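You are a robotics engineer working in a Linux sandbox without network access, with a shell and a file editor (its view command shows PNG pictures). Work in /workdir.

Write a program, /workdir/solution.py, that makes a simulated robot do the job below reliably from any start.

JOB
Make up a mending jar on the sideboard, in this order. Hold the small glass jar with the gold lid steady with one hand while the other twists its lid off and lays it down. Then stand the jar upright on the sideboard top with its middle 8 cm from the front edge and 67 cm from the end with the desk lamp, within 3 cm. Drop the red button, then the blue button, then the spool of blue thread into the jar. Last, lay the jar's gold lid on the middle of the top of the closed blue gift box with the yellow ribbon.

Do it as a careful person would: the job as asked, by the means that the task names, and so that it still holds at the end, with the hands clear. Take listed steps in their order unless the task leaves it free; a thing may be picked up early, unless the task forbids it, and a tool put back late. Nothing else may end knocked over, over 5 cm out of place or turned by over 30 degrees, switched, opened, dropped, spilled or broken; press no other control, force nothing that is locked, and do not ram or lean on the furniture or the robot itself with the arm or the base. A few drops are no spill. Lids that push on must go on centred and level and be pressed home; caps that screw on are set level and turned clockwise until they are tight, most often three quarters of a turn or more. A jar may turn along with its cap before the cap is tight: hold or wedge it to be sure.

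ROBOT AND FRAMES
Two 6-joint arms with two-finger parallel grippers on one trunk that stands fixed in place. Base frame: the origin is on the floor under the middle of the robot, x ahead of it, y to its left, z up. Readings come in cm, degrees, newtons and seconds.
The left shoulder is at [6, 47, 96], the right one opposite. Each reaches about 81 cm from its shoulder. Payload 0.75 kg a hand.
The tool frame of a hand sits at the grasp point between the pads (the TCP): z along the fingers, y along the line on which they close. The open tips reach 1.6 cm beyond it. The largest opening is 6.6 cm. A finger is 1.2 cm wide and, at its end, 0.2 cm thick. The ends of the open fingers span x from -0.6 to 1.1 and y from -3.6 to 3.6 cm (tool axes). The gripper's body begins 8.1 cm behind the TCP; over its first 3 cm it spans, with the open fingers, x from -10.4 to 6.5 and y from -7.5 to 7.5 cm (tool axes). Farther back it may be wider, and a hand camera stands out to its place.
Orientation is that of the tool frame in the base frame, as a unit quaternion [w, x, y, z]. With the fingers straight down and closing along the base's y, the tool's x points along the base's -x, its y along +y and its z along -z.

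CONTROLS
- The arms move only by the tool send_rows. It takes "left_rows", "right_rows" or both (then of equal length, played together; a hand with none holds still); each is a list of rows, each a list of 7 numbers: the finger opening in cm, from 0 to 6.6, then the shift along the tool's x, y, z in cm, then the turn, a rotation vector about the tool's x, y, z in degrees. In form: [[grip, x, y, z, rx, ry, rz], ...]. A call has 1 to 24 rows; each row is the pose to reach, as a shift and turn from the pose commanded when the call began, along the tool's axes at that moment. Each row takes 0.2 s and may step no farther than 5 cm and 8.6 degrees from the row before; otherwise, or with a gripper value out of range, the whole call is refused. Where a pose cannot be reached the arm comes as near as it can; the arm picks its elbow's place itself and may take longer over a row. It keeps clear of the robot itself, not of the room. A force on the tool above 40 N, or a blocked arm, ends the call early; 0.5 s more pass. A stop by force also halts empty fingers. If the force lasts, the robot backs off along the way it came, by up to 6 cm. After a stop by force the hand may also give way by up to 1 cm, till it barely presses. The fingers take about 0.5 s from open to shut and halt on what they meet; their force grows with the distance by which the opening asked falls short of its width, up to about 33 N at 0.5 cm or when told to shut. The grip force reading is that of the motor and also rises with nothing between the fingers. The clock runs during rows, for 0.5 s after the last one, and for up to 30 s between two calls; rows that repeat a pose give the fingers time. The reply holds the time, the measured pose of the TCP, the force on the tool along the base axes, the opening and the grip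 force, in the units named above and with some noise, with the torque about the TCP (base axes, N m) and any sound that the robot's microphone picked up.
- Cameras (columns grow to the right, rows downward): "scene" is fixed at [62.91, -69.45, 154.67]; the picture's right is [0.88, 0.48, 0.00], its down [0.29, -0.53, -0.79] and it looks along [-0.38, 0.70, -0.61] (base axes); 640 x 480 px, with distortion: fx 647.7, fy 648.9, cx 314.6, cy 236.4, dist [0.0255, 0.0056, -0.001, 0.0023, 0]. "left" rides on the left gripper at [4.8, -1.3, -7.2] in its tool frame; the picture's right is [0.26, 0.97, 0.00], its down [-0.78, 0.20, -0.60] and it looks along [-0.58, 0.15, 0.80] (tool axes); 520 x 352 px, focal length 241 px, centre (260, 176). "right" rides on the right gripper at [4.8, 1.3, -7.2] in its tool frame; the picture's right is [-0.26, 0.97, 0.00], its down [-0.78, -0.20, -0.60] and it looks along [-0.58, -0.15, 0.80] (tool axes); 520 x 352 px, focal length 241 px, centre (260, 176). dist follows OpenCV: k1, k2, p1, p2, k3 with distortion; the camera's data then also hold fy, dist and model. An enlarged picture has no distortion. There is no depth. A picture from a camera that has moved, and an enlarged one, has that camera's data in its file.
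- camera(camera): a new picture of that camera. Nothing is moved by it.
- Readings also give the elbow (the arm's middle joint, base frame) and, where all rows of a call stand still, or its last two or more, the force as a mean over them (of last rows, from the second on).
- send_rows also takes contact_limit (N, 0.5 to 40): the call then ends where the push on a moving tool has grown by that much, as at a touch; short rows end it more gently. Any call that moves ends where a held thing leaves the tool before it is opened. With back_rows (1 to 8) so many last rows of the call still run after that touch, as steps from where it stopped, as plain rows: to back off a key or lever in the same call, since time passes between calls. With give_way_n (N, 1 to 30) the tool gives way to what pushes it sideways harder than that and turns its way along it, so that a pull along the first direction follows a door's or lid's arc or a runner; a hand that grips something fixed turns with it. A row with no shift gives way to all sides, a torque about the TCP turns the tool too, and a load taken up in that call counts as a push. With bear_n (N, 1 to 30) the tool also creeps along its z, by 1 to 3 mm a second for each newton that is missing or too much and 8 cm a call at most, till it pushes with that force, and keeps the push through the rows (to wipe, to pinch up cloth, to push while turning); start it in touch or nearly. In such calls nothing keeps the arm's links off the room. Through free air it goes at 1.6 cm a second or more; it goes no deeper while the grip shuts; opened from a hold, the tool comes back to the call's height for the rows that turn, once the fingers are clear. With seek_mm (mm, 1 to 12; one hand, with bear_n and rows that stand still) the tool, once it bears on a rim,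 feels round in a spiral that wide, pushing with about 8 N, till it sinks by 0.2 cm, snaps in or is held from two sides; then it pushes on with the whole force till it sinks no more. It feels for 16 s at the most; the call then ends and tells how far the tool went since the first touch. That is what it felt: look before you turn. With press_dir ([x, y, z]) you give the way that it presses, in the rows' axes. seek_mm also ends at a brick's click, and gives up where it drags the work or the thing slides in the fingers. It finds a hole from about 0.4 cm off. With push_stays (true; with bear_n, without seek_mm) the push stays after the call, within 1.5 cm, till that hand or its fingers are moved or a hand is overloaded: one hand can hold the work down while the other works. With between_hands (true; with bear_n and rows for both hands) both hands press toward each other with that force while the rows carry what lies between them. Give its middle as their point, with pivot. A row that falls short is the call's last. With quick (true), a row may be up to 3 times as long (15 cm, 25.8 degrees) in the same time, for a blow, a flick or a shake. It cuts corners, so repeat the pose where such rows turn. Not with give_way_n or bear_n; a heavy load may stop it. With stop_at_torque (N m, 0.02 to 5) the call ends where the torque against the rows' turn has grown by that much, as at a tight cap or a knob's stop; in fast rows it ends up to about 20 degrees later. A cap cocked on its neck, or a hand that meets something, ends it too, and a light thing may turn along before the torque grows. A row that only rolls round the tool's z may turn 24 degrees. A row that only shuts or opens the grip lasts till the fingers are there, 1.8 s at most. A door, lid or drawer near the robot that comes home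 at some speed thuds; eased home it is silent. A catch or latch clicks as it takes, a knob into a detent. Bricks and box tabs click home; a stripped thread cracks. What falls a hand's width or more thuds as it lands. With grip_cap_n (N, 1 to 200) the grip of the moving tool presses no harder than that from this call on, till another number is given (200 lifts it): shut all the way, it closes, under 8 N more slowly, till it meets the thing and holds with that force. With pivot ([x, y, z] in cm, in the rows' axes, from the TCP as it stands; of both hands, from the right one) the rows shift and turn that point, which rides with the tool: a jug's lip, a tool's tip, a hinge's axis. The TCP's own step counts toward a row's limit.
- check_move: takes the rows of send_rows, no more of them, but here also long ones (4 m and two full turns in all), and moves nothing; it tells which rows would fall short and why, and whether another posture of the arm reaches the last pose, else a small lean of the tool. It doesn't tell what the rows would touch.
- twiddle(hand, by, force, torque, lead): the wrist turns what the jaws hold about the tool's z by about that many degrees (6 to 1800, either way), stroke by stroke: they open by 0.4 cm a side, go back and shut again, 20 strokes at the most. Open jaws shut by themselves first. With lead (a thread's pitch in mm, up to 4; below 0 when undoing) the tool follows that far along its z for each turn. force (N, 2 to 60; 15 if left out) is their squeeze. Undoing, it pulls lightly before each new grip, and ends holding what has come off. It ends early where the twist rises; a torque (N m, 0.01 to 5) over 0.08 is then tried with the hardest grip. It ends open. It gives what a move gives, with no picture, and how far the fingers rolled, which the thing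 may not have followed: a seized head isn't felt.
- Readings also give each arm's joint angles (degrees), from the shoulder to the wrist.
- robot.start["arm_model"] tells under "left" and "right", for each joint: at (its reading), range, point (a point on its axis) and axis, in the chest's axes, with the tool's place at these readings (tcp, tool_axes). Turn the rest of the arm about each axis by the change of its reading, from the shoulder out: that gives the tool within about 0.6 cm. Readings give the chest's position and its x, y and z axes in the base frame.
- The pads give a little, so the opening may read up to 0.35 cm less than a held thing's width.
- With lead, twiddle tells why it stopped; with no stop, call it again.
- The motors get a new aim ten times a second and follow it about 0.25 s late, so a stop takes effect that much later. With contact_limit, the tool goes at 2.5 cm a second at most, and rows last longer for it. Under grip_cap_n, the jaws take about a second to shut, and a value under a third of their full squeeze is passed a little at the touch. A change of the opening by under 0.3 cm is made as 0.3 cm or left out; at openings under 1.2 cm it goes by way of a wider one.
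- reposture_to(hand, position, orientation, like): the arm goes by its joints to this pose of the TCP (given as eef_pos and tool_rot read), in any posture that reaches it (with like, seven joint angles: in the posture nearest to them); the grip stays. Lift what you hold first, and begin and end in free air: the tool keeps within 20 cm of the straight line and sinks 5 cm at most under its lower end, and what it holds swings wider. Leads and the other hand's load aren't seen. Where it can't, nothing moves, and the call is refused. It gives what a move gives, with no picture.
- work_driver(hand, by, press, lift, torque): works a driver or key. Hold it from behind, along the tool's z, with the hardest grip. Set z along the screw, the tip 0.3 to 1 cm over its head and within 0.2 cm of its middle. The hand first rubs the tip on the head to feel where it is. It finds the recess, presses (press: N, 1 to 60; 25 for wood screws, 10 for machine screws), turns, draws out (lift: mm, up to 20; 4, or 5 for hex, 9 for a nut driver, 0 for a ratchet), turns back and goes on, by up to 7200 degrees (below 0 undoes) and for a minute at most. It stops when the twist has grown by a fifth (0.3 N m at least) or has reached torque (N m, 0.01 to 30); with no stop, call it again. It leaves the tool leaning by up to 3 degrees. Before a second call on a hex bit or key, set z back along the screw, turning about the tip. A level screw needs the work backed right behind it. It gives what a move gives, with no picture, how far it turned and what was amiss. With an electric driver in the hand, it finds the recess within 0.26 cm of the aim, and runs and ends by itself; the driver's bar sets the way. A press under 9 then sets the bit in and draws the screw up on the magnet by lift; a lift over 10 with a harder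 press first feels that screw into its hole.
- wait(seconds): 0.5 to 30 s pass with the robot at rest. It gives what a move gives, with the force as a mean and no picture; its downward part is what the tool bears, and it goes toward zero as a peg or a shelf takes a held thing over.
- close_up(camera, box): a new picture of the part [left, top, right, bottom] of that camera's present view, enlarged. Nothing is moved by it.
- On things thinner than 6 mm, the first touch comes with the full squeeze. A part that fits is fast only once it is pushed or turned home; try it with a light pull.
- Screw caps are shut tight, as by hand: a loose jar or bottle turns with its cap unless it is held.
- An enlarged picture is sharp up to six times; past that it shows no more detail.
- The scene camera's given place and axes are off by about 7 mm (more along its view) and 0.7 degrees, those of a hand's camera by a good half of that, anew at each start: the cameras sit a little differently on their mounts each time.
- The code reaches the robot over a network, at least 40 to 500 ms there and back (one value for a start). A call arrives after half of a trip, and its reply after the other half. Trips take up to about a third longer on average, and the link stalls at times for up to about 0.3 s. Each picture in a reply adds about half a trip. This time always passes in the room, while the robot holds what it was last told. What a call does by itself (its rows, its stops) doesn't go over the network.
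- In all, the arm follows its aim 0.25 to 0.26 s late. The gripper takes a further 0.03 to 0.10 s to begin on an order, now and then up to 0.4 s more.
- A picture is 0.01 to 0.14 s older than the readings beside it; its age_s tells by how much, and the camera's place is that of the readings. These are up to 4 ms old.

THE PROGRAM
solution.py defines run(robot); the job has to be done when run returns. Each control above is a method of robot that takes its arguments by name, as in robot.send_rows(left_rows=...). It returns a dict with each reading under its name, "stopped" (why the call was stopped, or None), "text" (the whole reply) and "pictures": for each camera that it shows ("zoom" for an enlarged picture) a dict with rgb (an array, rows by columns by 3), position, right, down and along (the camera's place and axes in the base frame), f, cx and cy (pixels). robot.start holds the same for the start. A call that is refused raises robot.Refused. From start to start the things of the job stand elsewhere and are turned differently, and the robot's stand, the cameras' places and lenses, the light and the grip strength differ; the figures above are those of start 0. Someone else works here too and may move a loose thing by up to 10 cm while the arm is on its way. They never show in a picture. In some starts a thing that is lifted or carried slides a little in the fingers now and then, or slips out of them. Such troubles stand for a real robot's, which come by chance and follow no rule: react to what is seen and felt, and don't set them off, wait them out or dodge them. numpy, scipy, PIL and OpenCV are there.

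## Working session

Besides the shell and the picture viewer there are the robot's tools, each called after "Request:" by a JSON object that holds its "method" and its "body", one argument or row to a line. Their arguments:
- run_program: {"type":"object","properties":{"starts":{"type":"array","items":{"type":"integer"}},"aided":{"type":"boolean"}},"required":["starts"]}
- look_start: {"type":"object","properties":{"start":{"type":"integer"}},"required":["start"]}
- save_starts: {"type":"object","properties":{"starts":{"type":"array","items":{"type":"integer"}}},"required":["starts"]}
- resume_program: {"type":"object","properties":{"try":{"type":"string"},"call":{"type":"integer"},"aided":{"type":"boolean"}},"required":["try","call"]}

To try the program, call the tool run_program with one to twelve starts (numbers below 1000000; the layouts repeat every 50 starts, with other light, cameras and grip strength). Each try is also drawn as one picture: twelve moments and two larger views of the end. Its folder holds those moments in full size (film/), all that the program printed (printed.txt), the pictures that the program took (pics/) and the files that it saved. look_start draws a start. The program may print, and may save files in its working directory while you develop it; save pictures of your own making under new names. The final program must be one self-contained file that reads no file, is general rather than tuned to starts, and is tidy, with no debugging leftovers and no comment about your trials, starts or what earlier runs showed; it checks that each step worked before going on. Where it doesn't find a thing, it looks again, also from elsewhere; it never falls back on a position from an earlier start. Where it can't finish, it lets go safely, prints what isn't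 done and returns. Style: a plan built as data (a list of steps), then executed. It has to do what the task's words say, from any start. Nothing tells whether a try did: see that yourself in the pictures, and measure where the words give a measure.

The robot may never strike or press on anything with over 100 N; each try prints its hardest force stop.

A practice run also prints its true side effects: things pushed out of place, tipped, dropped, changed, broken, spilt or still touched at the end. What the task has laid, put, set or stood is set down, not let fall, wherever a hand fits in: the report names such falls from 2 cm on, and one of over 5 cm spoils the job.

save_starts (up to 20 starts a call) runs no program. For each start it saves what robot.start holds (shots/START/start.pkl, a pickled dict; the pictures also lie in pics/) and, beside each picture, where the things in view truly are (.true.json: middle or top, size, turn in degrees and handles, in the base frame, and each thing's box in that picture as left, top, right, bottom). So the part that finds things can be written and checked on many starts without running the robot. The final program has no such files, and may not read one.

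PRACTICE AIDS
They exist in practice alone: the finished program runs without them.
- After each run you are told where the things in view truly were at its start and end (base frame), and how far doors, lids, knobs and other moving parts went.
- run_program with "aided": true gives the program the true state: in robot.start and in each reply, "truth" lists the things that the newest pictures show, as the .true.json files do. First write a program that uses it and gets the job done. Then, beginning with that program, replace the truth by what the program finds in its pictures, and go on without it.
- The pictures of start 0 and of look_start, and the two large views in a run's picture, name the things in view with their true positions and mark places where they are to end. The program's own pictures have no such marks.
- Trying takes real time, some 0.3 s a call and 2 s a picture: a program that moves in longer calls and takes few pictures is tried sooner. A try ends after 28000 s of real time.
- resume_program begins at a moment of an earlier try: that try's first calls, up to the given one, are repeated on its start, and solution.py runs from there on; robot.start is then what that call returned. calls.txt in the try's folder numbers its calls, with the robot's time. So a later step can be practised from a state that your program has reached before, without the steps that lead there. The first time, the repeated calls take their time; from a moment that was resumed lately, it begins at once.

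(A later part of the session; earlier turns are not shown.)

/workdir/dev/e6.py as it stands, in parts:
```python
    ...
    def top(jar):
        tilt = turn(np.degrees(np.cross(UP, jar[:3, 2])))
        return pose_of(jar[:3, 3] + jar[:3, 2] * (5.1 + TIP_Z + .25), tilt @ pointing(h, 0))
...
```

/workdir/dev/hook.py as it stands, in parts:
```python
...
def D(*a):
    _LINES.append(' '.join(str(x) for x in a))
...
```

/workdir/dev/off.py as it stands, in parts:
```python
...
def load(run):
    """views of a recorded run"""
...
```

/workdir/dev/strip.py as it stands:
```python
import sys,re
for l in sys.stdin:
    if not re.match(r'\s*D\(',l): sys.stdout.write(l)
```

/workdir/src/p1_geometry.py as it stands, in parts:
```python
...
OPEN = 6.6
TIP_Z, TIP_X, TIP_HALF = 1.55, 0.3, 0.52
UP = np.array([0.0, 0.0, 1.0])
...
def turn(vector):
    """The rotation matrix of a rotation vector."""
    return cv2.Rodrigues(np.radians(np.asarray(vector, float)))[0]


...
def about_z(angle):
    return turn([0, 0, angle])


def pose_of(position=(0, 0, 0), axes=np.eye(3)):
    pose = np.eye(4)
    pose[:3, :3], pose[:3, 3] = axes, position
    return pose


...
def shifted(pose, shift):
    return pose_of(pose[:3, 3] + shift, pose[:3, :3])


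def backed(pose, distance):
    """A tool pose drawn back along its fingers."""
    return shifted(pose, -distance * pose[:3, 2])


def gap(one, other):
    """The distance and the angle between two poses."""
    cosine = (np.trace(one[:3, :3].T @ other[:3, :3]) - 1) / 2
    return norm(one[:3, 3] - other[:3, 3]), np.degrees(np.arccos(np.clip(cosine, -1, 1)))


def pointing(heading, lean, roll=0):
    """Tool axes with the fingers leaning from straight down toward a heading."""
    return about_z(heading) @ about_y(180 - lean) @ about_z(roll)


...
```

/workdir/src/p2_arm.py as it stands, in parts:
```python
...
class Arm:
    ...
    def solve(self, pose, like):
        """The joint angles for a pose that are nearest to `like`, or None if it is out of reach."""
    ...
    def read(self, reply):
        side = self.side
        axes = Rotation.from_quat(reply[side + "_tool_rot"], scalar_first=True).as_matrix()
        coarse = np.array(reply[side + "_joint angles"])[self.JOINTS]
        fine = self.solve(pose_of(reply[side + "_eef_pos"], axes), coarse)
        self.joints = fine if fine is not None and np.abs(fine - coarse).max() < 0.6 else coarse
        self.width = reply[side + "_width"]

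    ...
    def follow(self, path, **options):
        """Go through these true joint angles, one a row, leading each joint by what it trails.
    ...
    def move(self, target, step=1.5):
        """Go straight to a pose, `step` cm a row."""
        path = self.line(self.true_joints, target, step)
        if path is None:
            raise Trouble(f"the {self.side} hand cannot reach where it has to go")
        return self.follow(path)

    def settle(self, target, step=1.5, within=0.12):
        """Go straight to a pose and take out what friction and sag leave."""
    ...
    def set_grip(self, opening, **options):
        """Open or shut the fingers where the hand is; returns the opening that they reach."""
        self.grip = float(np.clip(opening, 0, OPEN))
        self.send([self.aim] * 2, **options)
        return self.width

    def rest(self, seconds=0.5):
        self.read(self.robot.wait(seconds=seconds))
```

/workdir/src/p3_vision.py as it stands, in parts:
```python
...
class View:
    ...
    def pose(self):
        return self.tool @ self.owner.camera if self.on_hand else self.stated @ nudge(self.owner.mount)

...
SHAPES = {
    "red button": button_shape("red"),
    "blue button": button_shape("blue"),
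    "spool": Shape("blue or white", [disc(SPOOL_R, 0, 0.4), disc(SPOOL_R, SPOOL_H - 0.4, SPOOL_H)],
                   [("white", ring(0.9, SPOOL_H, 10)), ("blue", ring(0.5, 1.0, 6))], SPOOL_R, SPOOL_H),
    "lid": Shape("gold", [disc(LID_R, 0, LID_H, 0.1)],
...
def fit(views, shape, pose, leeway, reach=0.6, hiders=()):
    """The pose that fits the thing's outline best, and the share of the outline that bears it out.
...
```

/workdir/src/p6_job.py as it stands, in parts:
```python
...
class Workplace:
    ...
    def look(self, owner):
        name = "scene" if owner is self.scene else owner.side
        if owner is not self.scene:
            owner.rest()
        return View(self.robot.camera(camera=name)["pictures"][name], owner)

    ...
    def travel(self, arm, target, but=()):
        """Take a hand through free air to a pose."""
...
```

```bash
cd /workdir; cat src/p5_survey.py src/p6_job.py; cat dev/e6.py dev/hook.py dev/build.sh dev/off.py dev/cal.py dev/mont.py
```

```text
# ---------------------------------------------------------------- the survey

# Where each hand looks in the survey: the spot from the gift box, and its heading, lean and roll.
SURVEY = {
    "left": [((-8, 30), 45, 25, 0), ((6, -6), 0, 5, -35), ((-6, -10), 40, 25, 0),
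             ((-2, -16), -30, 15, 30), ((-8, -22), 0, 25, 0)],
    "right": [((-6, -22), -40, 20, 0), ((-4, -8), 0, 30, 0), ((-8, -12), 30, 25, 35),
              ((2, -12), -15, 30, -35), ((-8, -20), 0, 5, 0)],
}
SURVEY_HEIGHT = 108.0
MAP_STEP = 0.25
LANDMARKS = {"gift box": TOP_Z, "closed jar": TOP_Z + BOW_H, "red button": TOP_Z, "spool": TOP_Z}


def roughly_calibrate(views, things):
    """Correct the arms and cameras so that the things' middles agree in all views."""
    changes = {name: np.zeros(6) for name in things}
    for reach, tolerance in ((9, 4), (3, 1)):
        sightings = []
        for view in views:
            for name, pose in things.items():
                shape = SHAPES[name]
                place, score = search([view], shape, pose[:3, 3] + changes[name][:3], reach)
                if score > 0.6:
                    sightings.append((view, name, view.project(place + shape.middle)))

        def misfits():
            cameras = {view: view.pose for view in views}
            return np.ravel([view.project(things[name][:3, 3] + changes[name][:3]
                                          + SHAPES[name].middle, cameras[view]) - pixel
                             for view, name, pixel in sightings]) / 3

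        owners = list(dict.fromkeys(view.owner for view in views))
        adjust([owner.errors[0] for owner in owners]
               + [(change, (3, 3, 0, 0, 0, 0)) for change in changes.values()], misfits, tolerance)
    return {name: moved(pose, changes[name]) for name, pose in things.items()}


def finely_calibrate(views, things, finger_misfits):
    """Correct the arms and cameras so that the things' outlines agree in all views."""
    changes = {name: np.zeros(6) for name in things}
    unknowns = [(change, (2, 2, 0.3 * (name == "closed jar"), 0, 0, 10 * (name == "gift box")))
                for name, change in changes.items()]
    for owner in dict.fromkeys(view.owner for view in views):
        unknowns += owner.errors

    def misfits():
        cameras = {view: view.pose for view in views}
        poses = {name: moved(pose, changes[name]) for name, pose in things.items()}
        return np.concatenate([outline.misfit(poses[name], cameras[outline.view]) / 2
                               for name, outline in outlines] + [each() for each in finger_misfits])

    for reach, tolerance in ((0.9, 1.5), (0.5, 0.7), (0.3, 0.4)):
        outlines = [(name, trace(view, SHAPES[name], moved(pose, changes[name]), reach))
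                    for name, pose in things.items() for view in views]
        outlines = [(name, outline) for name, outline in outlines if outline.share > 0.2]
        adjust(unknowns, misfits, tolerance)
    return {name: moved(pose, changes[name]) for name, pose in things.items()}


def top_view(views, frame, xs, ys, image_of):
    """Each view's image spread out on the sideboard top over a grid; NaN where it is not seen."""
    points = carry(frame, grid(xs, ys, 0))
    layers = []
    for view in views:
        pixels = view.project(points)
        clear = cv2.erode(view.clear(), np.ones((5, 5)), borderValue=0)
        layers.append(np.where(sample(clear, pixels) > 0.99, sample(image_of(view), pixels), np.nan))
    return np.array(layers)


def find_border(views, frame, xs, ys, yaws):
    """The line across a frame's x at which the wooden top begins, and how clear it is.

    The line is given as that frame, turned by one of `yaws` and moved onto the line.
    """
    step = xs[1] - xs[0]
    inward = round(1.0 / step)
    best = 0.0, frame
    for yaw in yaws:
        turned = frame @ pose_of(axes=about_z(yaw))
        light = top_view(views, turned, xs, ys, lambda view: np.log(view.smooth[..., 1] + 0.03))
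        wood = top_view(views, turned, xs, ys, lambda view: view.colours["wood"])
        change = np.minimum(np.abs(np.gradient(light, step, axis=1)), 0.6)
        seen = np.isfinite(change) & (np.roll(wood, -inward, axis=1) > 0.5)
        strength = np.where(seen, change, 0).sum((0, 2)) / (seen.sum((0, 2)) + len(ys))
        strength = np.convolve(strength, np.hanning(inward + 2) / np.hanning(inward + 2).sum(), "same")
        if strength.max() > best[0]:
            best = strength.max(), turned @ pose_of((xs[strength.argmax()], 0, 0))
    return best[1], best[0]


def find_corner(views, inside):
    """The frame at the top's front corner by the lamp: x toward the back, y away from the top."""
    front, clear = find_border(views, pose_of(inside), np.arange(-40, -6, 0.2), np.arange(-40, 40, 2.0),
                               np.arange(-10, 10.1, 1.0))
    front, clear = find_border(views, front, np.arange(-2, 3, 0.1), np.arange(-40, 40, 1.0),
                               np.arange(-1, 1.1, 0.25))
    end, also = find_border(views, front @ pose_of(axes=about_z(-90)), np.arange(-90, -15, 0.1),
                            np.arange(1, 25, 0.5), [0])
    return end @ pose_of(axes=about_z(90)), min(clear, also)


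def bare_map(views, corner):
    """Places on the top, in the corner's frame, and how surely each has been seen to be bare."""
    xs, ys = np.arange(-2, 44, MAP_STEP), np.arange(-140, 0, MAP_STEP)
    layers = np.nan_to_num(top_view(views, corner, xs, ys, lambda view: view.colours["bare"]))
    return grid(xs, ys, 0), np.sort(layers, axis=0)[-3:].mean(0).astype(np.float32)


def find_footprint(places, bare, depth, width, sides):
    """The middle of a covered patch of that size with bare wood before it and at its `sides`."""
    rows, columns, rim = (round(size / MAP_STEP) for size in (depth, width, 1.5))
    pattern = np.zeros((rows + 2 * rim, columns + 2 * rim), np.float32)
    pattern[rim:-rim, rim:-rim] = -2.0 / (rows * columns)
    pattern[:rim, rim:-rim] = 1.0 / (rim * columns)
    for side in sides:
        pattern[rim:-rim, slice(-rim, None) if side > 0 else slice(rim)] = 1.0 / (rim * rows * len(sides))
    score = cv2.filter2D(bare, -1, pattern, borderType=cv2.BORDER_CONSTANT) / 2
    score[places[..., 0] + depth / 2 > TOP_DEPTH] = 0
    return places[np.unravel_index(score.argmax(), score.shape)], score.max()


# ---------------------------------------------------------------- what the robot knows and can do

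class Workplace:
    """The robot, and what it has seen of the sideboard."""

    def __init__(self, robot):
        self.robot = robot
        self.left, self.right = Arm(robot, "left"), Arm(robot, "right")
        self.scene = FixedCamera()
        self.things = {}  # by name, the pose of the middle of its foot
        self.places = self.bare = None  # the map of the top

    def look(self, owner):
        name = "scene" if owner is self.scene else owner.side
        if owner is not self.scene:
            owner.rest()
        return View(self.robot.camera(camera=name)["pictures"][name], owner)

    def other(self, arm):
        return self.right if arm is self.left else self.left

    def obstacles(self, arm, but=()):
        """All that a hand has to keep clear of."""
        other = self.other(arm)
        solids = [ROBOT_PLATE] + hand_solids(other)
        if other.holds and other.holds not in but:
            solids += solids_of(other.holds, other.pose @ other.held_at)
        if "corner" not in self.things:
            return solids + [Solid(np.eye(4), (22, -90, 0), (90, 90, TOP_Z + 22))]
        return solids + [solid for name, pose in self.things.items() if name not in but
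                         for solid in solids_of(name, pose)]

    def ways(self, arm, target):
        """Ways to a pose, as lists of joint angles, from the most direct to the highest."""
        start, end = arm.true_joints, arm.posture(target)
        if end is None:
            return
        straight = arm.line(start, target, 2.5)
        if straight and gap(arm.pose, target)[0] < 30 and np.abs(np.diff([start] + straight, axis=0)).max() < 9:
            yield straight
        yield arm.arc(start, end)
        for level in TOP_Z + np.array([14, 19, 24, 30, 36]):
            high = [arm.drawn_in(shifted(pose, UP * max(level - pose[2, 3], 0)), max(57, arm.stretch(pose)))
                    for pose in (arm.pose, target)]
            up, down = arm.line(start, high[0], 2.5), arm.line(end, high[1], 2.5)
            if up and down:
                yield up + arm.arc(up[-1], down[-1]) + down[-2::-1] + [end]

    def travel(self, arm, target, but=()):
        """Take a hand through free air to a pose."""
        points, solids = hand_points(arm, max(arm.width, arm.grip)), self.obstacles(arm, but)
        lowest = (lambda poses: np.min([carry(pose, points)[:, 2] for pose in poses], axis=1) - TOP_Z)
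        options = []
        for way in self.ways(arm, target):
            poses = [arm.pose] + [arm.forward(joints) for joints in way]
            room = np.minimum(clearance(poses, points, solids), lowest(poses))
            along = np.r_[0, np.cumsum([sum(gap(*pair) * np.array([1, 0.2])) for pair in zip(poses, poses[1:])])]
            wanted = np.minimum(2.5, np.minimum(room[0] + 0.1 * along, room[-1] + 0.1 * (along[-1] - along)))
            options.append((np.min(room - wanted), way, room.min() - min(room[0], room[-1], 0.8)))
            if options[-1][0] > -0.3:
                break
        spare, way, worst = max(options, key=lambda option: option[0], default=(0, None, -1))
        D('travel', arm.side, target[:3, 3], len(options), round(spare, 1), round(worst, 1), way and way[-1].round())
        if worst < -0.3:
            raise Trouble(f"the {arm.side} hand finds no free way")
        if not arm.follow(way):
            raise Trouble(f"the {arm.side} hand was stopped on its way")

    def park(self, arm):
        heading = 55 * arm.sign
        self.travel(arm, pose_of(arm.shoulder + about_z(heading) @ [18, 0, 18], pointing(heading, 0)))

    def view_of(self, arm, spot, swing, lean, roll, height=SURVEY_HEIGHT):
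        """Take a hand's camera to where it sees a spot clear of the fingers, and look."""
        axes = pointing(arm.heading_to(spot) + swing, lean, roll)
        camera = pose_of(axes=axes) @ arm.camera
        sight = camera[:3, :3] @ [0, -0.33, 1]
        position = spot + sight * (height + camera[2, 3] - spot[2]) / sight[2] - camera[:3, 3]
        self.travel(arm, arm.drawn_in(pose_of(position, axes)))
        return self.look(arm)

    def hiders(self, name):
        """The blue things that parts of could be taken for the blue button."""
        return [carry(self.things[other], np.concatenate(SHAPES[other].parts))
                for other in ("gift box", "spool") if name == "blue button" and other in self.things]

    def survey(self):
        """Calibrate both arms and find the sideboard's corner and all that stands on the top."""
        arms = self.left, self.right
        views = [View(self.robot.start["pictures"][name], owner)
                 for name, owner in (("left", self.left), ("right", self.right), ("scene", self.scene))]
        for arm in arms:
            out = (arm.pose[:3, 3] - arm.shoulder) * [1, 1, 0]
            arm.move(shifted(arm.pose, out * (16 / norm(out) - 1) + UP), 3)
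            self.park(arm)
        views.append(self.look(self.scene))
        ahead = np.array([45.0, 0.0, TOP_Z])
        middle, score = search(views[2:], SHAPES["gift box"], ahead, 45)
        if score < 0.5:
            middle = ahead
        for arm in arms:
            views += [self.view_of(arm, middle + (*spot, 0), *posture) for spot, *posture in SURVEY[arm.side]]
            self.park(arm)
        finger_misfits = [find_mount([view for view in views if view.owner is arm]) for arm in arms]
        things = {}
        for name, height in LANDMARKS.items():
            for some in (views[2:4], views):
                place, score = search(some, SHAPES[name], np.r_[middle[:2], height], 45)
                if score > 0.6:
                    things[name] = pose_of(place)
                    break
        self.things = roughly_calibrate(views, things)
        for name in ("gift box", "closed jar", "spool", "red button", "blue button"):
            place, score = search(views, SHAPES[name], np.r_[middle[:2], LANDMARKS.get(name, TOP_Z)], 45,
                                  self.hiders(name))
            D(name, place, round(score, 1))
            if score < 1.2:
                raise Trouble(f"the {name} is nowhere to be seen")
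            self.things[name] = pose_of(place)
        self.things = finely_calibrate(views, self.things, finger_misfits)
        D('calib', self.left.offsets, self.left.mount, self.right.offsets, self.right.mount)
        corner, clear = find_corner(views, self.things["gift box"][:3, 3])
        if clear < 0.1:
            raise Trouble("the sideboard's edges are not to be seen")
        self.things["corner"] = corner
        self.places, self.bare = bare_map(views, corner)
        for name, size, sides in (("cash box", (16.2, 24.2), (-1, 1)), ("till", (33, 34), (1,))):
            place, score = find_footprint(self.places, self.bare, *size, sides)
            D(name, score)
            if score > 0.45:
                self.things[name] = corner @ pose_of(place)
        if "cash box" in self.things:
            self.things["cash box"], _ = fit(views, SHAPES["cash box"], self.things["cash box"],
                                             (1, 1, 0, 0, 0, 2), 1.5)
        D({name: (pose[:3, 3], turn_of(pose)[2].round(1)) for name, pose in self.things.items()}, clear)


def run(robot):
    w = Workplace(robot); L, R = w.left, w.right
    w.survey(); N = 'closed jar'
    front = w.things['corner'][0, 3]
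    def side_grasp(jar, heading):
        axes = pointing(heading, 85, 180)
        return pose_of(jar[:3, 3] + 2.6 * UP - 0.3 * axes[:, 2], axes)
    for i, (back, up) in enumerate(((5, 5), (3.5, 2))):
        t = shifted(backed(side_grasp(w.things[N], 0), back), up * UP)
        if i == 0: w.travel(L, t)
        L.settle(t, within=.4); v = w.look(L)
        w.things[N], sup = fit([v], SHAPES[N], w.things[N], (.5, .5, .5, 0, 0, 0))
        D('jar', w.things[N][:3, 3], sup)
    g = side_grasp(w.things[N], 0)
    L.move(backed(g, 2.5), 1); D(L.settle(g, .7), L.pose[:3, 3] - g[:3, 3])
    before = L.pose
    D('width', L.set_grip(0)); L.holds, L.held_at = N, inverse(before) @ w.things.pop(N)
    L.move(shifted(L.pose, 3 * UP), .7); D(L.pose[:3, 3] - before[:3, 3], len(robot.log))
    P = pose_of((front + 5, -12, 95), about_z(-30)) @ inverse(L.held_at)
    w.travel(L, P); L.settle(P, within=.5); w.look(L)
    jar = L.pose @ L.held_at
    h = R.heading_to(jar[:3, 3])
    def top(jar):
        tilt = turn(np.degrees(np.cross(UP, jar[:3, 2])))
        return pose_of(jar[:3, 3] + jar[:3, 2] * (5.1 + TIP_Z + .25), tilt @ pointing(h, 0))
    for i, back in enumerate((6, 2.5)):
        t = backed(top(jar), back)
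        if i == 0: w.travel(R, t)
        R.settle(t, within=.4); v = w.look(R)
        new, sup = fit([v], SHAPES[N], jar, (.7, .7, .7, 0, 0, 0), 1.0)
        D('jar', new[:3, 3] - jar[:3, 3], sup); jar = new
    D(R.settle(top(jar), .7)); w.look(R); w.look(L); w.look(w.scene)
    D('width', R.set_grip(0), len(robot.log))
    r = robot.twiddle(hand='right', by=-720, force=30, torque=1.5, lead=-3); D(r['text'][-400:], r['time_s'])
    R.read(r); R.aim, R.trail = R.joints.copy(), np.zeros(6); R.grip = 0 if R.width < 5.4 else 6.6
    w.look(R); w.look(L)
    R.move(backed(R.pose, 3), .5); w.look(R); w.look(L); w.look(w.scene)


# ---- DEV ONLY
import pickle as _pickle, time as _time, traceback as _tb
np.set_printoptions(precision=2, suppress=True, linewidth=200)
class _Rec:
    def __init__(s, robot):
        s._r = robot; s.start = robot.start; s.Refused = robot.Refused; s.log = []; s.truth = {}
        s._note(robot.start)
    def _note(s, r):
        for t in r.get('truth') or []:
            s.truth.setdefault(t['name'], []).append(t)
    def __getattr__(s, name):
        f = getattr(s._r, name)
        def g(**kw):
            r = f(**kw); s.log.append((name, kw, r)); s._note(r)
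            if r.get('stopped'): D('STOP', len(s.log), name, r['stopped'])
            return r
        return g
_LINES = []
def D(*a):
    _LINES.append(' '.join(str(x) for x in a))
_run = run
def run(robot):
    rec = _Rec(robot); t = _time.process_time()
    globals()['REC'] = rec
    try:
        _run(rec)
    except Exception:
        D(_tb.format_exc()); print(_tb.format_exc()[-200:])
    finally:
        D('cpu', round(_time.process_time() - t), 'calls', len(rec.log))
        open('dbg.txt', 'w').write('\n'.join(_LINES) + '\n')
        _pickle.dump((robot.start, rec.log), open('rec.pkl', 'wb'))
#!/bin/bash
# build.sh [final | extra files]  -> solution.py
cd /workdir
if [ "$1" = final ]; then cat src/p*.py | python3 dev/strip.py > solution.py; else cat src/p*.py "$@" dev/hook.py > solution.py; fi
python3 -m py_compile solution.py && wc -l solution.py
# offline harness
import sys,pickle,glob,json,os,time
sys.path.insert(0,'/workdir/dev'); from mont import mont; from truth import *
for f in sorted(glob.glob('/workdir/src/p*.py')): exec(compile(open(f).read(),f,'exec'))
np.set_printoptions(precision=2,suppress=True,linewidth=200)
class Fake:
    def __init__(s,st): s.start=st
def start_of(s): return pickle.load(open(f'/workdir/shots/{s}/start.pkl','rb'))
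def draw(view,outs=(),pts=(),k=1.):
    im=cv2.resize(view.rgb[...,::-1],None,fx=k,fy=k,interpolation=cv2.INTER_CUBIC).copy()
    for o in outs:
        for u in o.pixels: cv2.circle(im,tuple(int(v) for v in (u*k-.5)*16),12,(0,255,0),-1,cv2.LINE_AA,4)
    for U in pts:
        for u in np.clip(U,-1e3,3e3): cv2.circle(im,tuple(int(v) for v in (u*k-.5)*16),12,(255,0,255),-1,cv2.LINE_AA,4)
    return im
def D(*a): print(*a)
def load(run):
    """views of a recorded run"""
    st,log=pickle.load(open(f'/workdir/runs/{run}/rec.pkl','rb'));rb=Fake(st)
    own={'left':Arm(rb,'left'),'right':Arm(rb,'right'),'scene':FixedCamera()}
    views=[View(st['pictures'][c],own[c]) for c in own]
    for v in views: v.call=0;v.truth=st.get('truth')
    for i,(n,kw,r) in enumerate(log):
        if 'left_eef_pos' in r: own['left'].read(r);own['right'].read(r)
        for k,p in (r.get('pictures') or {}).items():
            v=View(p,own[kw['camera']]);v.call=i+1;v.truth=r.get('truth');views.append(v)
    return own,views,log
exec(open('/workdir/dev/off.py').read())
def calibrated(run,upto=14):
    own,views,log=load(run);allv=views;views=views[:upto]
    fm=[find_mount([v for v in views if v.owner is own[s]]) for s in('left','right')]
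    sv=[v for v in views if not v.on_hand];things={}
    for n,z in LANDMARKS.items():
        p,sc=search(sv,SHAPES[n],np.array([45,0,z]),45);things[n]=pose_of(p)
    things=roughly_calibrate(views,things)
    hid=[carry(things['gift box'],SHAPES['gift box'].parts[1]),carry(things['spool'],disc(1.5,0,4.3))]
    p,sc=search(views,SHAPES['blue button'],things['gift box'][:3,3],45,hid);things['blue button']=pose_of(p)
    things=finely_calibrate(views,things,fm)
    return own,allv,things,log
import sys,cv2,numpy as np,glob
def mont(files,out,cols=3,scale=1.0,labels=None):
    ims=[]
    for i,f in enumerate(files):
        im=cv2.imread(f) if isinstance(f,str) else f.copy()
        if scale!=1: im=cv2.resize(im,None,fx=scale,fy=scale,interpolation=cv2.INTER_AREA if scale<1 else cv2.INTER_CUBIC)
        l=labels[i] if labels else (f[-32:] if isinstance(f,str) else '')
        cv2.putText(im,str(l),(3,14),cv2.FONT_HERSHEY_SIMPLEX,0.45,(0,255,255),1)
        ims.append(im)
    h=max(i.shape[0] for i in ims);w=max(i.shape[1] for i in ims)
    rows=(len(ims)+cols-1)//cols
    M=np.zeros((rows*h,cols*w,3),np.uint8)
    for i,im in enumerate(ims):
        r,c=divmod(i,cols);M[r*h:r*h+im.shape[0],c*w:c*w+im.shape[1]]=im
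    cv2.imwrite(out,M)
if __name__=='__main__':
    mont(sys.argv[4:],sys.argv[1],int(sys.argv[2]),float(sys.argv[3]))
```

View /workdir/start0/pics/000_scene.png

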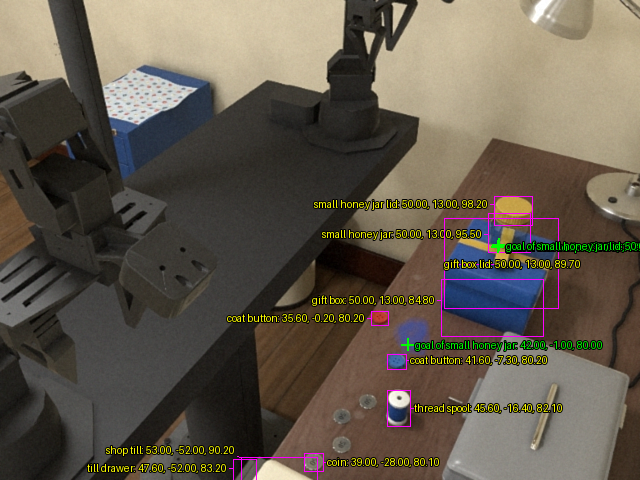

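```bash
cd /workdir; ls runs/012_start3 runs/012_start3/pics | head -60; cat runs/012_start3/dbg.txt | tail -40; tail -15 runs/012_start3/calls.txt | cut -c1-200; cat dev/truth.py
```

```text
runs/012_start3:
calls.txt
dbg.txt
film
film.png
pics
printed.txt
rec.pkl
solution.py

runs/012_start3/pics:
000_left.json
000_left.png
000_right.json
000_right.png
000_scene.json
000_scene.png
006_scene.json
006_scene.png
010_left.json
010_left.png
013_left.json
013_left.png
017_left.json
017_left.png
021_left.json
021_left.png
025_left.json
025_left.png
030_right.json
030_right.png
034_right.json
034_right.png
037_right.json
037_right.png
041_right.json
041_right.png
044_right.json
044_right.png
052_left.json
052_left.png
056_left.json
056_left.png
066_left.json
066_left.png
071_right.json
071_right.png
074_right.json
074_right.png
079_right.json
079_right.png
081_left.json
081_left.png
082_scene.json
082_scene.png
087_right.json
087_right.png
089_left.json
089_left.png
092_right.json
red button [51.71  3.22 80.  ] 8.4
blue button [ 50.69 -13.79  80.  ] 12.3
calib [ 0.99  0.3  -0.06 -1.7  -3.11 -6.17] [ 0.15 -0.31  0.59  0.42  0.1   0.06] [-2.29  0.03  0.01  4.69  0.05  3.43] [ 0.3  -0.35 -0.23  0.04 -0.16 -0.12]
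cash box 0.8810699
till 0.68883216
{'gift box': (array([50.7 , 12.72, 80.  ]), np.float64(-0.5)), 'closed jar': (array([50.67, 12.72, 92.2 ]), np.float64(0.0)), 'red button': (array([51.44,  2.73, 80.  ]), np.float64(0.0)), 'spool': (array([50.85, -4.77, 80.  ]), np.float64(0.0)), 'blue button': (array([ 50.46, -14.26,  80.  ]), np.float64(0.0)), 'corner': (array([35.29, 65.3 , 80.  ]), np.float64(-0.7)), 'cash box': (array([ 63.45, -13.4 ,  80.  ]), np.float64(-0.8)), 'till': (array([ 51.75, -52.43,  80.  ]), np.float64(-0.7))} 0.27988884077135906
travel left [ 45.39  12.72 100.26] 1 -0.1 1.6 [  60.   22.  109. -106.   65.  -47.]
   settle 0 [-0.03 -0.03 -0.31] 0.6
jar [50.64 12.84 92.08] 0.8999999999999999
   settle 0 [-0.02  0.02  0.23] 0.2
jar [50.65 12.89 92.08] 0.9333333333333332
   settle 0 [ 0.04  0.01 -0.06] 0.1
True [ 0.04  0.01 -0.06]
width 5.34
[0.12 0.07 2.17] 49
travel left [ 40.07 -11.86  97.57] 4 0.0 1.1 [  71.   44.   74. -113.   45.  -55.]
   settle 0 [ 0.01 -0.02 -0.14] 0.2
travel right [ 40.29 -12.07 107.75] 1 1.3 3.0 [ 46.  30.  43.   0. 107.  -0.]
   settle 0 [ 0.09  0.05 -0.09] 0.3
jar [-0.09 -0.07  0.09] 1.0
   settle 0 [ 0.24  0.13 -0.19] 0.5
jar [-0.04 -0.01 -0.07] 1.0
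   settle 0 [ 0.11 -0.03  0.09] 0.1
   settle 1 [ 0.03 -0.08 -0.05] 0.1
True
width 5.08 68
STOP 69 twiddle the arm has no room for the strokes
72, 0.025]
right_force: [8.6, 8.0, 6.5]
right_ft_torque: [-0.15, 0.44, -0.09]
right_width: 5.03
right_gripper_force: 33.3
right_joint angles: [48.7, 25.6, 0.0, 62.8, -5.4, 91.1, -175.2]
right_elbow: [18.09, -33.21, 120.51]
chest position: [0.0, -0.02, 96.0]
chest axes: [[1.0, 0.0, 0.0], [0.0, 1.0, 0.0], [0.0, 0.0, 1.0]]
fingers rolled: -153.0
strokes: 5
stopped: the arm has no room for the strokes 148.2
cpu 11 calls 79
65 106.9 s wait
66 107.0 s camera
67 107.3 s camera
68 108.7 s send_rows
69 148.2 s twiddle
70 149.4 s wait
71 149.6 s camera
72 150.8 s wait
73 151.0 s camera
74 153.2 s send_rows
75 154.4 s wait
76 154.5 s camera
77 155.8 s wait
78 156.0 s camera
79 156.2 s camera
import json,pickle,numpy as np
def layout(s):
    T={}
    for c in ['scene','left','right']:
        for t in json.load(open(f'/workdir/shots/{s}/pics/000_{c}.true.json'))['things']:
            T[(t['name'],tuple(t.get('centre',t.get('top'))))]=t
    J=np.array([k[1] for k in T if k[0]=='small honey jar'][0])
    B=[np.array(k[1]) for k in T if k[0]=='coat button']
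    return dict(J=J,red=B[0],blue=B[1],spool=np.array([k[1] for k in T if k[0]=='thread spool'][0]))
STARTS=[s for s in range(30) if s!=18]
```

```bash
cd /workdir; cat shots/0/pics/000_scene.true.json | python3 -c "
import json,sys
d=json.load(sys.stdin)
for k,v in d.items():
    if k!='things': print(k,v)
for t in d['things']: print(t)
" | cut -c1-260; cd runs/012_start3/pics; python3 /workdir/dev/mont.py /workdir/dev/m1.png 3 0.8 066_left.png 079_right.png 081_left.png 087_right.png 089_left.png 082_scene.png
```

```text
time_s 0.0
{'name': 'small honey jar', 'centre': [50.0, 13.0, 95.5], 'size': [5.6, 5.6, 6.4], 'yaw': -90.0, 'tilt': 0, 'foot_top_z': [92.3, 98.7], 'box': [488, 213, 530, 252]}
{'name': 'coat button', 'centre': [35.6, -0.2, 80.2], 'size': [2.8, 2.8, 0.5], 'yaw': 148.0, 'tilt': 0, 'foot_top_z': [80.0, 80.5], 'box': [371, 311, 388, 325]}
{'name': 'jar small', 'top': [50.0, 13.0, 92.7], 'size': [3.8, 3.8], 'yaw': -90.0}
{'name': 'coat button', 'centre': [41.6, -7.3, 80.2], 'size': [2.8, 2.8, 0.5], 'yaw': 0.0, 'tilt': 0, 'foot_top_z': [80.0, 80.5], 'box': [387, 354, 406, 369]}
{'name': 'thread spool', 'centre': [45.6, -16.4, 82.1], 'size': [2.8, 2.8, 4.3], 'yaw': 152.0, 'tilt': 0, 'foot_top_z': [80.0, 84.3], 'box': [387, 390, 410, 426]}
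{'name': 'small honey jar lid', 'centre': [50.0, 13.0, 98.2], 'size': [5.2, 5.2, 1.6], 'yaw': -90.0, 'tilt': 0, 'foot_top_z': [97.4, 99.0], 'box': [494, 196, 532, 225]}
{'name': 'gift box lid', 'centre': [50.0, 13.0, 89.7], 'size': [13.9, 13.9, 5.2], 'yaw': -90.0, 'tilt': 0, 'foot_top_z': [87.1, 92.3], 'box': [444, 218, 558, 308]}
{'name': 'fifty pence till key', 'centre': [46.0, -46.4, 93.4], 'handles': [[46.0, -46.4, 93.8]], 'moves': 'slides', 'axis': [0.0, 0.0, -1.0], 'now': -0.0, 'shut_open': [0.0, 0.4]}
{'name': 'one pound fifty till key', 'centre': [46.0, -52.0, 93.4], 'handles': [[46.0, -52.0, 93.8]], 'moves': 'slides', 'axis': [0.0, 0.0, -1.0], 'now': -0.0, 'shut_open': [0.0, 0.4]}
{'name': 'twenty pence till key', 'centre': [46.0, -40.8, 93.4], 'handles': [[46.0, -40.8, 93.8]], 'moves': 'slides', 'axis': [0.0, 0.0, -1.0], 'now': -0.0, 'shut_open': [0.0, 0.4]}
{'name': 'clear till key', 'centre': [46.0, -57.6, 93.4], 'handles': [[46.0, -57.6, 93.8]], 'moves': 'slides', 'axis': [0.0, 0.0, -1.0], 'now': -0.0, 'shut_open': [0.0, 0.4]}
{'name': 'cash till key', 'centre': [46.0, -63.2, 93.4], 'handles': [[46.0, -63.2, 93.8]], 'moves': 'slides', 'axis': [0.0, 0.0, -1.0], 'now': -0.0, 'shut_open': [0.0, 0.4]}
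{'name': 'shop till', 'centre': [53.0, -52.0, 90.2], 'size': [33.0, 34.0, 20.5], 'yaw': -90.0, 'tilt': 0, 'foot_top_z': [80.0, 100.5], 'box': [241, 457, 317, 483]}
{'name': 'till drawer', 'centre': [47.6, -52.0, 83.2], 'handles': [[34.9, -52.0, 85.0]], 'moves': 'slides', 'axis': [-1.0, 0.0, 0.0], 'now': 0.0, 'shut_open': [0.0, 15.0], 'box': [233, 459, 256, 483]}
{'name': 'gift box', 'centre': [50.0, 13.0, 84.8], 'size': [13.1, 13.1, 9.7], 'yaw': -90.0, 'tilt': 0, 'foot_top_z': [80.0, 89.7], 'box': [441, 279, 543, 336]}
{'name': 'coin', 'centre': [39.0, -28.0, 80.1], 'size': [2.4, 2.4, 0.2], 'yaw': -90.0, 'tilt': 0, 'foot_top_z': [80.0, 80.2], 'box': [304, 453, 323, 471]}
```

View /workdir/dev/m1.png

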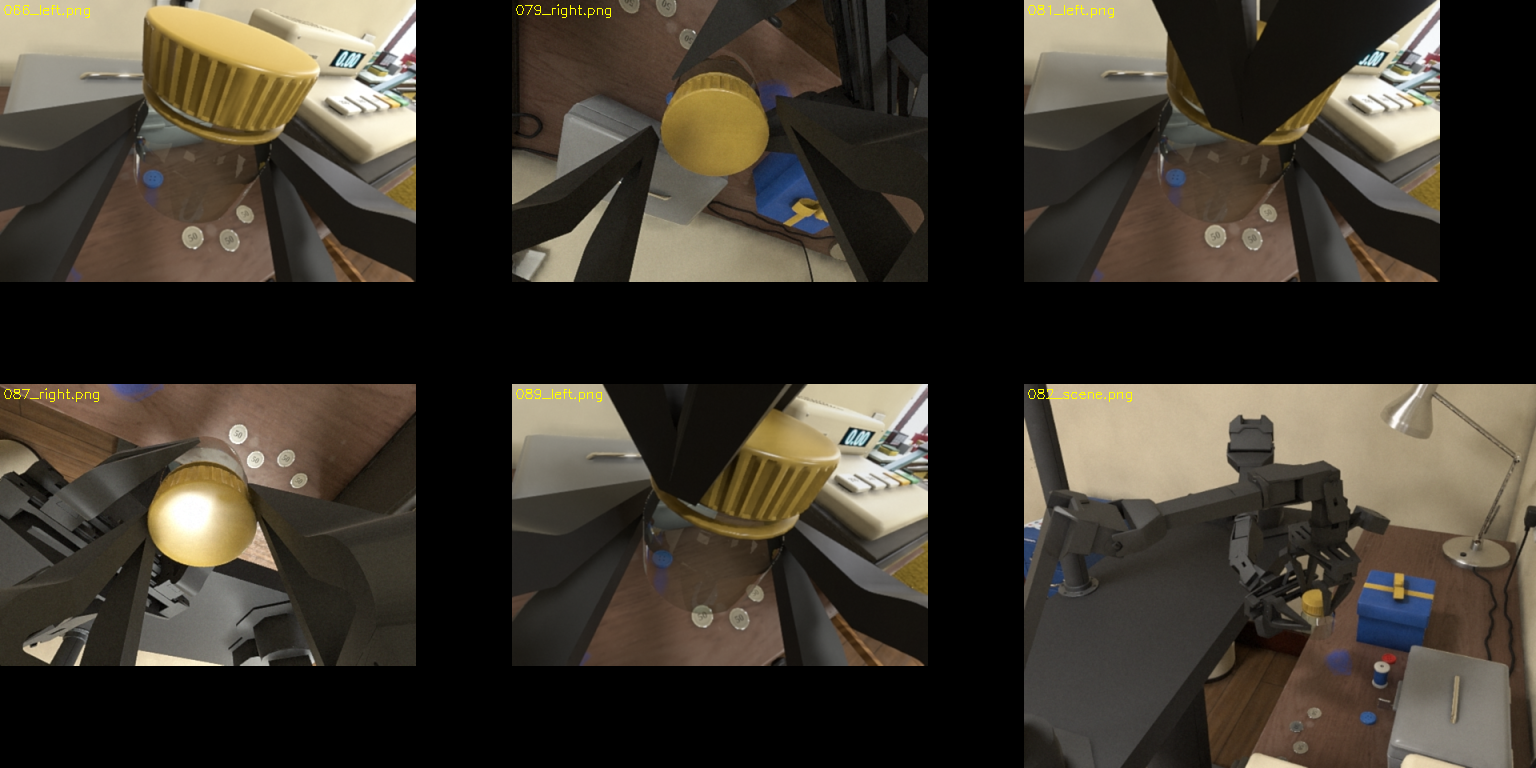

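```bash
cd /workdir; python3 - <<'E'
s=open('dev/e6.py').read()
a=s.index("    def top(jar):")
s=s[:a]+'''    def top(jar, roll=140):
        tilt = turn(np.degrees(np.cross(UP, jar[:3, 2])))
        return pose_of(jar[:3, 3] + jar[:3, 2] * (5.1 + TIP_Z + .25), tilt @ pointing(h, 0, roll)) @ pose_of((-TIP_X*0, 0, 0))
    def rollby(angle, rise):
        start, path = R.pose, [R.true_joints]
        n = int(abs(angle) / 7) + 1
        for share in np.arange(1, n + 1) / n:
            path.append(R.solve(start @ pose_of((0, 0, -rise * share), about_z(angle * share)), path[-1]))
        return R.follow(path[1:])
    def T():
        r = robot.log[-1][2]
        return [(t['name'][-3:], t['centre'], t['yaw'], t['tilt']) for t in r.get('truth') or [] if 'honey' in t['name']]
    for stroke in range(3):
        for i, back in enumerate((6, 2.5)):
            t = backed(top(jar), back)
            if i == 0 and stroke == 0: w.travel(R, t)
            elif i == 0: continue
            R.settle(t, within=.4); v = w.look(R)
            new, sup = fit([v], SHAPES[N], jar, (.7, .7, .7, 0, 0, 0), 1.0)
            D('jar', new[:3, 3] - jar[:3, 3], sup, T(), R.joints); jar = new
        D(R.settle(top(jar), .7))
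        D('width', R.set_grip(0), len(robot.log))
        for part in range(2):
            l0, r0 = L.pose, R.pose
            ok = rollby(-140, .12); R.rest(); L.read(robot.log[-1][2]); w.look(L)
            D('rolled', ok, R.joints[5].round(), R.pose[:3, 3] - r0[:3, 3], L.pose[:3, 3] - l0[:3, 3], gap(L.pose, l0)[1].round(1), R.width, L.width, T())
            l0, r0 = L.pose, R.pose
            R.move(backed(R.pose, 1.5), .3); R.rest(); L.read(robot.log[-1][2]); rr = robot.log[-1][2]; w.look(L)
            rel = (R.pose[:3, 3] - r0[:3, 3] - L.pose[:3, 3] + l0[:3, 3])[2]
            D('pulled', R.pose[:3, 3] - r0[:3, 3], L.pose[:3, 3] - l0[:3, 3], rr['right_force'], rr['left_force'], T())
            if rel > 1.1: break
            R.settle(r0, .5, .2)
        if rel > 1.1: break
        R.set_grip(OPEN); R.move(backed(R.pose, 2.5), 1); rollby(280, 0)
    R.move(backed(R.pose, 3), .5); w.look(R); w.look(L); w.look(w.scene); D(T(), R.width)
    R.move(shifted(R.pose, [0, -6, 4]), 1); w.look(R); w.look(L); w.look(w.scene); D(T(), R.width)
'''
open('dev/e9.py','w').write(s)
E
dev/build.sh dev/e9.py
```

```text
1097 solution.py
```

Request:
{"method": "run_program", "body": {
  "starts": [1,3],
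  "aided": true
}}

```text
start 1: the program ran to its end; ended at 172 s after 91 calls; force stops 0; side effects: jar small is still touched; jar small/cap is still touched; picture: runs/013_start1/film.png
truly, at the start (base frame, cm): small honey jar middle [45.0, 13.0, 95.5], turned -90.0 degrees; sideboard top top [49.8, -4.0, 80.0], turned -90.0 degrees; coat button middle [30.5, 1.2, 80.2], turned 31.0 degrees; jar small top [45.0, 13.0, 92.7], turned -90.0 degrees; coat button middle [45.9, 0.6, 80.2], turned -23.0 degrees; thread spool middle [42.6, -16.1, 82.1], turned 51.0 degrees; small honey jar lid middle [45.0, 13.0, 98.2], turned -90.0 degrees; gift box lid middle [45.0, 13.0, 89.7], turned -90.0 degrees; gift box middle [45.0, 13.0, 84.8], turned -90.0 degrees; coin middle [36.0, -16.0, 80.1], turned -90.0 degrees; coin middle [34.0, -20.0, 80.1], turned -90.0 degrees; cash box key middle [48.9, -13.1, 83.6], turned to 0.0 degrees (shut 0.0, open 90.0); coin middle [36.0, -24.0, 80.1], turned -90.0 degrees; twenty pence till key middle [41.0, -40.8, 93.4], slid to -0.0 (shut 0.0, open 0.4); coin middle [34.0, -28.0, 80.1], turned -90.0 degrees; cash box lid middle [57.7, -13.0, 87.6], turned to -0.0 degrees (shut 0.0, open 105.0)
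truly, at the end (base frame, cm): small honey jar middle [33.3, -12.2, 97.9], turned -115.0 degrees; sideboard top top [49.8, -4.0, 80.0], turned -90.0 degrees; coat button middle [30.5, 1.2, 80.2], turned 31.0 degrees; jar small top [33.3, -12.1, 95.1], turned -115.0 degrees; coat button middle [45.9, 0.6, 80.2], turned -23.0 degrees; thread spool middle [42.6, -16.1, 82.1], turned 51.0 degrees; small honey jar lid middle [33.3, -18.4, 109.8], turned 160.0 degrees; gift box lid middle [45.0, 13.0, 89.7], turned -90.0 degrees; coin middle [36.0, -16.0, 80.1], turned -90.0 degrees; coin middle [34.0, -20.0, 80.1], turned -90.0 degrees; cash box key middle [48.9, -13.1, 83.6], turned to 0.0 degrees (shut 0.0, open 90.0); coin middle [36.0, -24.0, 80.1], turned -90.0 degrees; coin middle [34.0, -28.0, 80.1], turned -90.0 degrees; cash box lid middle [57.7, -13.0, 87.6], turned to -0.0 degrees (shut 0.0, open 105.0); cash box middle [58.0, -13.0, 82.6], turned -90.0 degrees; twenty pence till key middle [41.0, -40.8, 93.4], slid to -0.0 (shut 0.0, open 0.4)
truly, parts that move: cash box key turns from 0 (shut) to 90 (open) degrees: 0 at the start, 0 to 0 on the way, 0 at the end; twenty pence till key slides from 0 (shut) to 4 (open) mm: -0 at the start, -0 to -0 on the way, -0 at the end; cash box lid turns from 0 (shut) to 105 (open) degrees: -0 at the start, -0 to -0 on the way, -0 at the end; fifty pence till key slides from 0 (shut) to 4 (open) mm: -0 at the start, -0 to -0 on the way, -0 at the end; one pound fifty till key slides from 0 (shut) to 4 (open) mm: -0 at the start, -0 to -0 on the way, -0 at the end; clear till key slides from 0 (shut) to 4 (open) mm: -0 at the start, -0 to -0 on the way, -0 at the end; top sideboard drawer slides from 0 (shut) to 308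 (open) mm: 0 at the start, 0 to 0 on the way, 0 at the end

start 3: the program ran to its end; ended at 148 s after 96 calls; force stops 0; side effects: jar small is still touched; jar small/cap is still touched; picture: runs/013_start3/film.png
truly, at the start (base frame, cm): small honey jar middle [50.0, 13.0, 95.5], turned -90.0 degrees; sideboard top top [54.8, -4.0, 80.0], turned -90.0 degrees; coat button middle [50.9, 3.0, 80.2], turned -166.0 degrees; jar small top [50.0, 13.0, 92.7], turned -90.0 degrees; coat button middle [50.1, -14.0, 80.2], turned -23.0 degrees; thread spool middle [50.4, -4.5, 82.1], turned 75.0 degrees; small honey jar lid middle [50.0, 13.0, 98.2], turned -90.0 degrees; gift box lid middle [50.0, 13.0, 89.7], turned -90.0 degrees; fifty pence till key middle [46.0, -46.4, 93.4], slid to -0.0 (shut 0.0, open 0.4); one pound fifty till key middle [46.0, -52.0, 93.4], slid to -0.0 (shut 0.0, open 0.4); twenty pence till key middle [46.0, -40.8, 93.4], slid to -0.0 (shut 0.0, open 0.4); clear till key middle [46.0, -57.6, 93.4], slid to -0.0 (shut 0.0, open 0.4); cash till key middle [46.0, -63.2, 93.4], slid to -0.0 (shut 0.0, open 0.4); shop till middle [53.0, -52.0, 90.2], turned -90.0 degrees; till drawer middle [47.6, -52.0, 83.2], slid to 0.0 (shut 0.0, open 15.0); gift box middle [50.0, 13.0, 84.8], turned -90.0 degrees
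truly, at the end (base frame, cm): small honey jar middle [39.5, -11.4, 97.9], turned -113.0 degrees; coat button middle [50.9, 3.0, 80.2], turned -166.0 degrees; jar small top [39.5, -11.3, 95.1], turned -113.0 degrees; coat button middle [50.1, -14.0, 80.2], turned -23.0 degrees; thread spool middle [50.4, -4.5, 82.1], turned 75.0 degrees; small honey jar lid middle [39.7, -17.8, 110.5], turned 160.0 degrees; gift box lid middle [50.0, 13.0, 89.7], turned -90.0 degrees; coin middle [41.0, -16.0, 80.1], turned -90.0 degrees; coin middle [39.0, -20.0, 80.1], turned -90.0 degrees; cash box key middle [53.9, -13.1, 83.6], turned to 0.0 degrees (shut 0.0, open 90.0); coin middle [41.0, -24.0, 80.1], turned -90.0 degrees; coin middle [39.0, -28.0, 80.1], turned -90.0 degrees; cash box lid middle [62.8, -13.0, 87.6], turned to -0.0 degrees (shut 0.0, open 105.0); cash box middle [63.0, -13.0, 82.6], turned -90.0 degrees; gift box middle [50.0, 13.0, 84.8], turned -90.0 degrees; twenty pence till key middle [46.0, -40.8, 93.4], slid to -0.0 (shut 0.0, open 0.4)
truly, parts that move: fifty pence till key slides from 0 (shut) to 4 (open) mm: -0 at the start, -0 to -0 on the way, -0 at the end; one pound fifty till key slides from 0 (shut) to 4 (open) mm: -0 at the start, -0 to -0 on the way, -0 at the end; twenty pence till key slides from 0 (shut) to 4 (open) mm: -0 at the start, -0 to -0 on the way, -0 at the end; clear till key slides from 0 (shut) to 4 (open) mm: -0 at the start, -0 to -0 on the way, -0 at the end; cash till key slides from 0 (shut) to 4 (open) mm: -0 at the start, -0 to -0 on the way, -0 at the end; till drawer slides from 0 (shut) to 150 (open) mm: 0 at the start, 0 to 0 on the way, 0 at the end; cash box key turns from 0 (shut) to 90 (open) degrees: 0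 at the start, 0 to 0 on the way, 0 at the end; cash box lid turns from 0 (shut) to 105 (open) degrees: -0 at the start, -0 to -0 on the way, -0 at the end
```

```bash
cd /workdir; for s in 1 3; do grep -v settle runs/013_start$s/dbg.txt | sed -n '/travel right.*10[67]\./,$p' | tail -16 | cut -c1-260; done; cd runs/013_start3/pics; python3 /workdir/dev/mont.py /workdir/dev/m1.png 3 0.8 $(ls *.png | tail -6)
```

```text
travel right [ 33.61 -11.93 107.9 ] 1 1.8 3.5 [ 52.  18.  62.  -0. 100. 140.]
jar [-0.22 -0.16  0.06] 0.8833333333333334 [('jar', [33.5, -12.2, 98.3], -120.0, 0), ('lid', [33.5, -12.2, 101.0], -120.0, 0)] [ 53.34  17.93  61.94  -4.08  98.73 143.08]
jar [-0.   -0.   -0.03] 1.0 [('jar', [33.5, -12.2, 98.3], -120.0, 0), ('lid', [33.5, -12.2, 101.0], -120.0, 0)] [ 53.34  16.66  70.71  -3.93  91.91 142.78]
True
width 5.04 61
rolled True 3.0 [-0.2   0.1   0.33] [-0.13 -0.33  0.07] 0.8 5.04 5.24 [('jar', [33.2, -12.3, 98.4], -115.0, 1), ('lid', [33.2, -12.3, 101.3], 20.0, 1)]
pulled [-0.06 -0.14  0.82] [-0.08 -0.15  0.84] [-7.6, -9.9, -18.4] [1.4, -1.8, 5.1] [('jar', [33.1, -12.4, 99.3], -115.0, 0), ('lid', [33.1, -12.4, 102.2], 20.0, 0)]
rolled True -137.0 [-0.08 -0.04  0.26] [ 0.16  0.23 -1.02] 1.3 5.0 5.24 [('jar', [33.3, -12.2, 98.2], -115.0, 1), ('lid', [33.3, -12.1, 101.6], 160.0, 2)]
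pulled [ 0.05 -0.07  1.33] [ 0.    0.   -0.11] [-3.8, -4.5, -9.5] [-0.9, 3.9, -0.1] [('jar', [33.3, -12.2, 98.1], -115.0, 1), ('lid', [33.4, -12.2, 103.0], 160.0, 2)]
[('jar', [33.3, -12.2, 98.0], -115.0, 1), ('lid', [33.3, -12.3, 105.8], 160.0, 1)] 5.0
[('jar', [33.3, -12.2, 97.9], -115.0, 1), ('lid', [33.3, -18.3, 109.8], 160.0, 1)] 5.0
cpu 11 calls 91
True [0.04 0.02 0.02]
width 5.36
[0.1  0.05 2.22] 49
travel left [ 40.09 -11.86  97.65] 4 0.0 1.2 [  71.   44.   74. -113.   45.  -54.]
travel right [ 40.25 -11.66 108.17] 1 1.6 3.3 [ 46.  32.  39.  -0. 109. 140.]
jar [-0.09 -0.06 -0.23] 0.8666666666666667 [('jar', [39.8, -11.5, 98.3], -119.0, 0), ('lid', [39.8, -11.5, 101.1], -119.0, 0)] [ 48.27  31.93  38.33  -5.   109.71 136.66]
jar [-0.01  0.03 -0.02] 0.9500000000000001 [('jar', [39.8, -11.5, 98.3], -120.0, 0), ('lid', [39.8, -11.5, 101.0], -120.0, 0)] [ 48.23  28.27  52.08  -4.54  99.61 136.74]
True
width 4.97 63
rolled True -3.0 [-0.25  0.28  0.26] [-0.24 -0.18 -0.36] 0.6 4.97 5.24 [('jar', [39.4, -11.5, 98.3], -114.0, 1), ('lid', [39.4, -11.5, 101.2], 20.0, 1)]
pulled [0.07 0.02 0.44] [ 0.02 -0.03  0.47] [-17.2, -18.3, -18.0] [1.1, -0.9, 2.8] [('jar', [39.4, -11.5, 98.8], -114.0, 0), ('lid', [39.4, -11.5, 101.7], 21.0, 0)]
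rolled True -143.0 [-0.02 -0.03  0.44] [ 0.11  0.15 -0.5 ] 1.0 4.97 5.24 [('jar', [39.5, -11.4, 98.3], -113.0, 1), ('lid', [39.6, -11.5, 101.6], 160.0, 1)]
pulled [ 0.14 -0.14  1.68] [ 0.02  0.02 -0.14] [-13.2, -15.2, -10.6] [-0.1, 0.2, 1.3] [('jar', [39.5, -11.4, 98.1], -113.0, 1), ('lid', [39.6, -11.6, 103.3], 160.0, 1)]
[('jar', [39.5, -11.4, 98.0], -113.0, 1), ('lid', [39.7, -11.7, 106.5], 160.0, 2)] 4.97
[('jar', [39.5, -11.4, 97.9], -113.0, 1), ('lid', [39.7, -17.8, 110.5], 160.0, 2)] 4.97
cpu 11 calls 96
```

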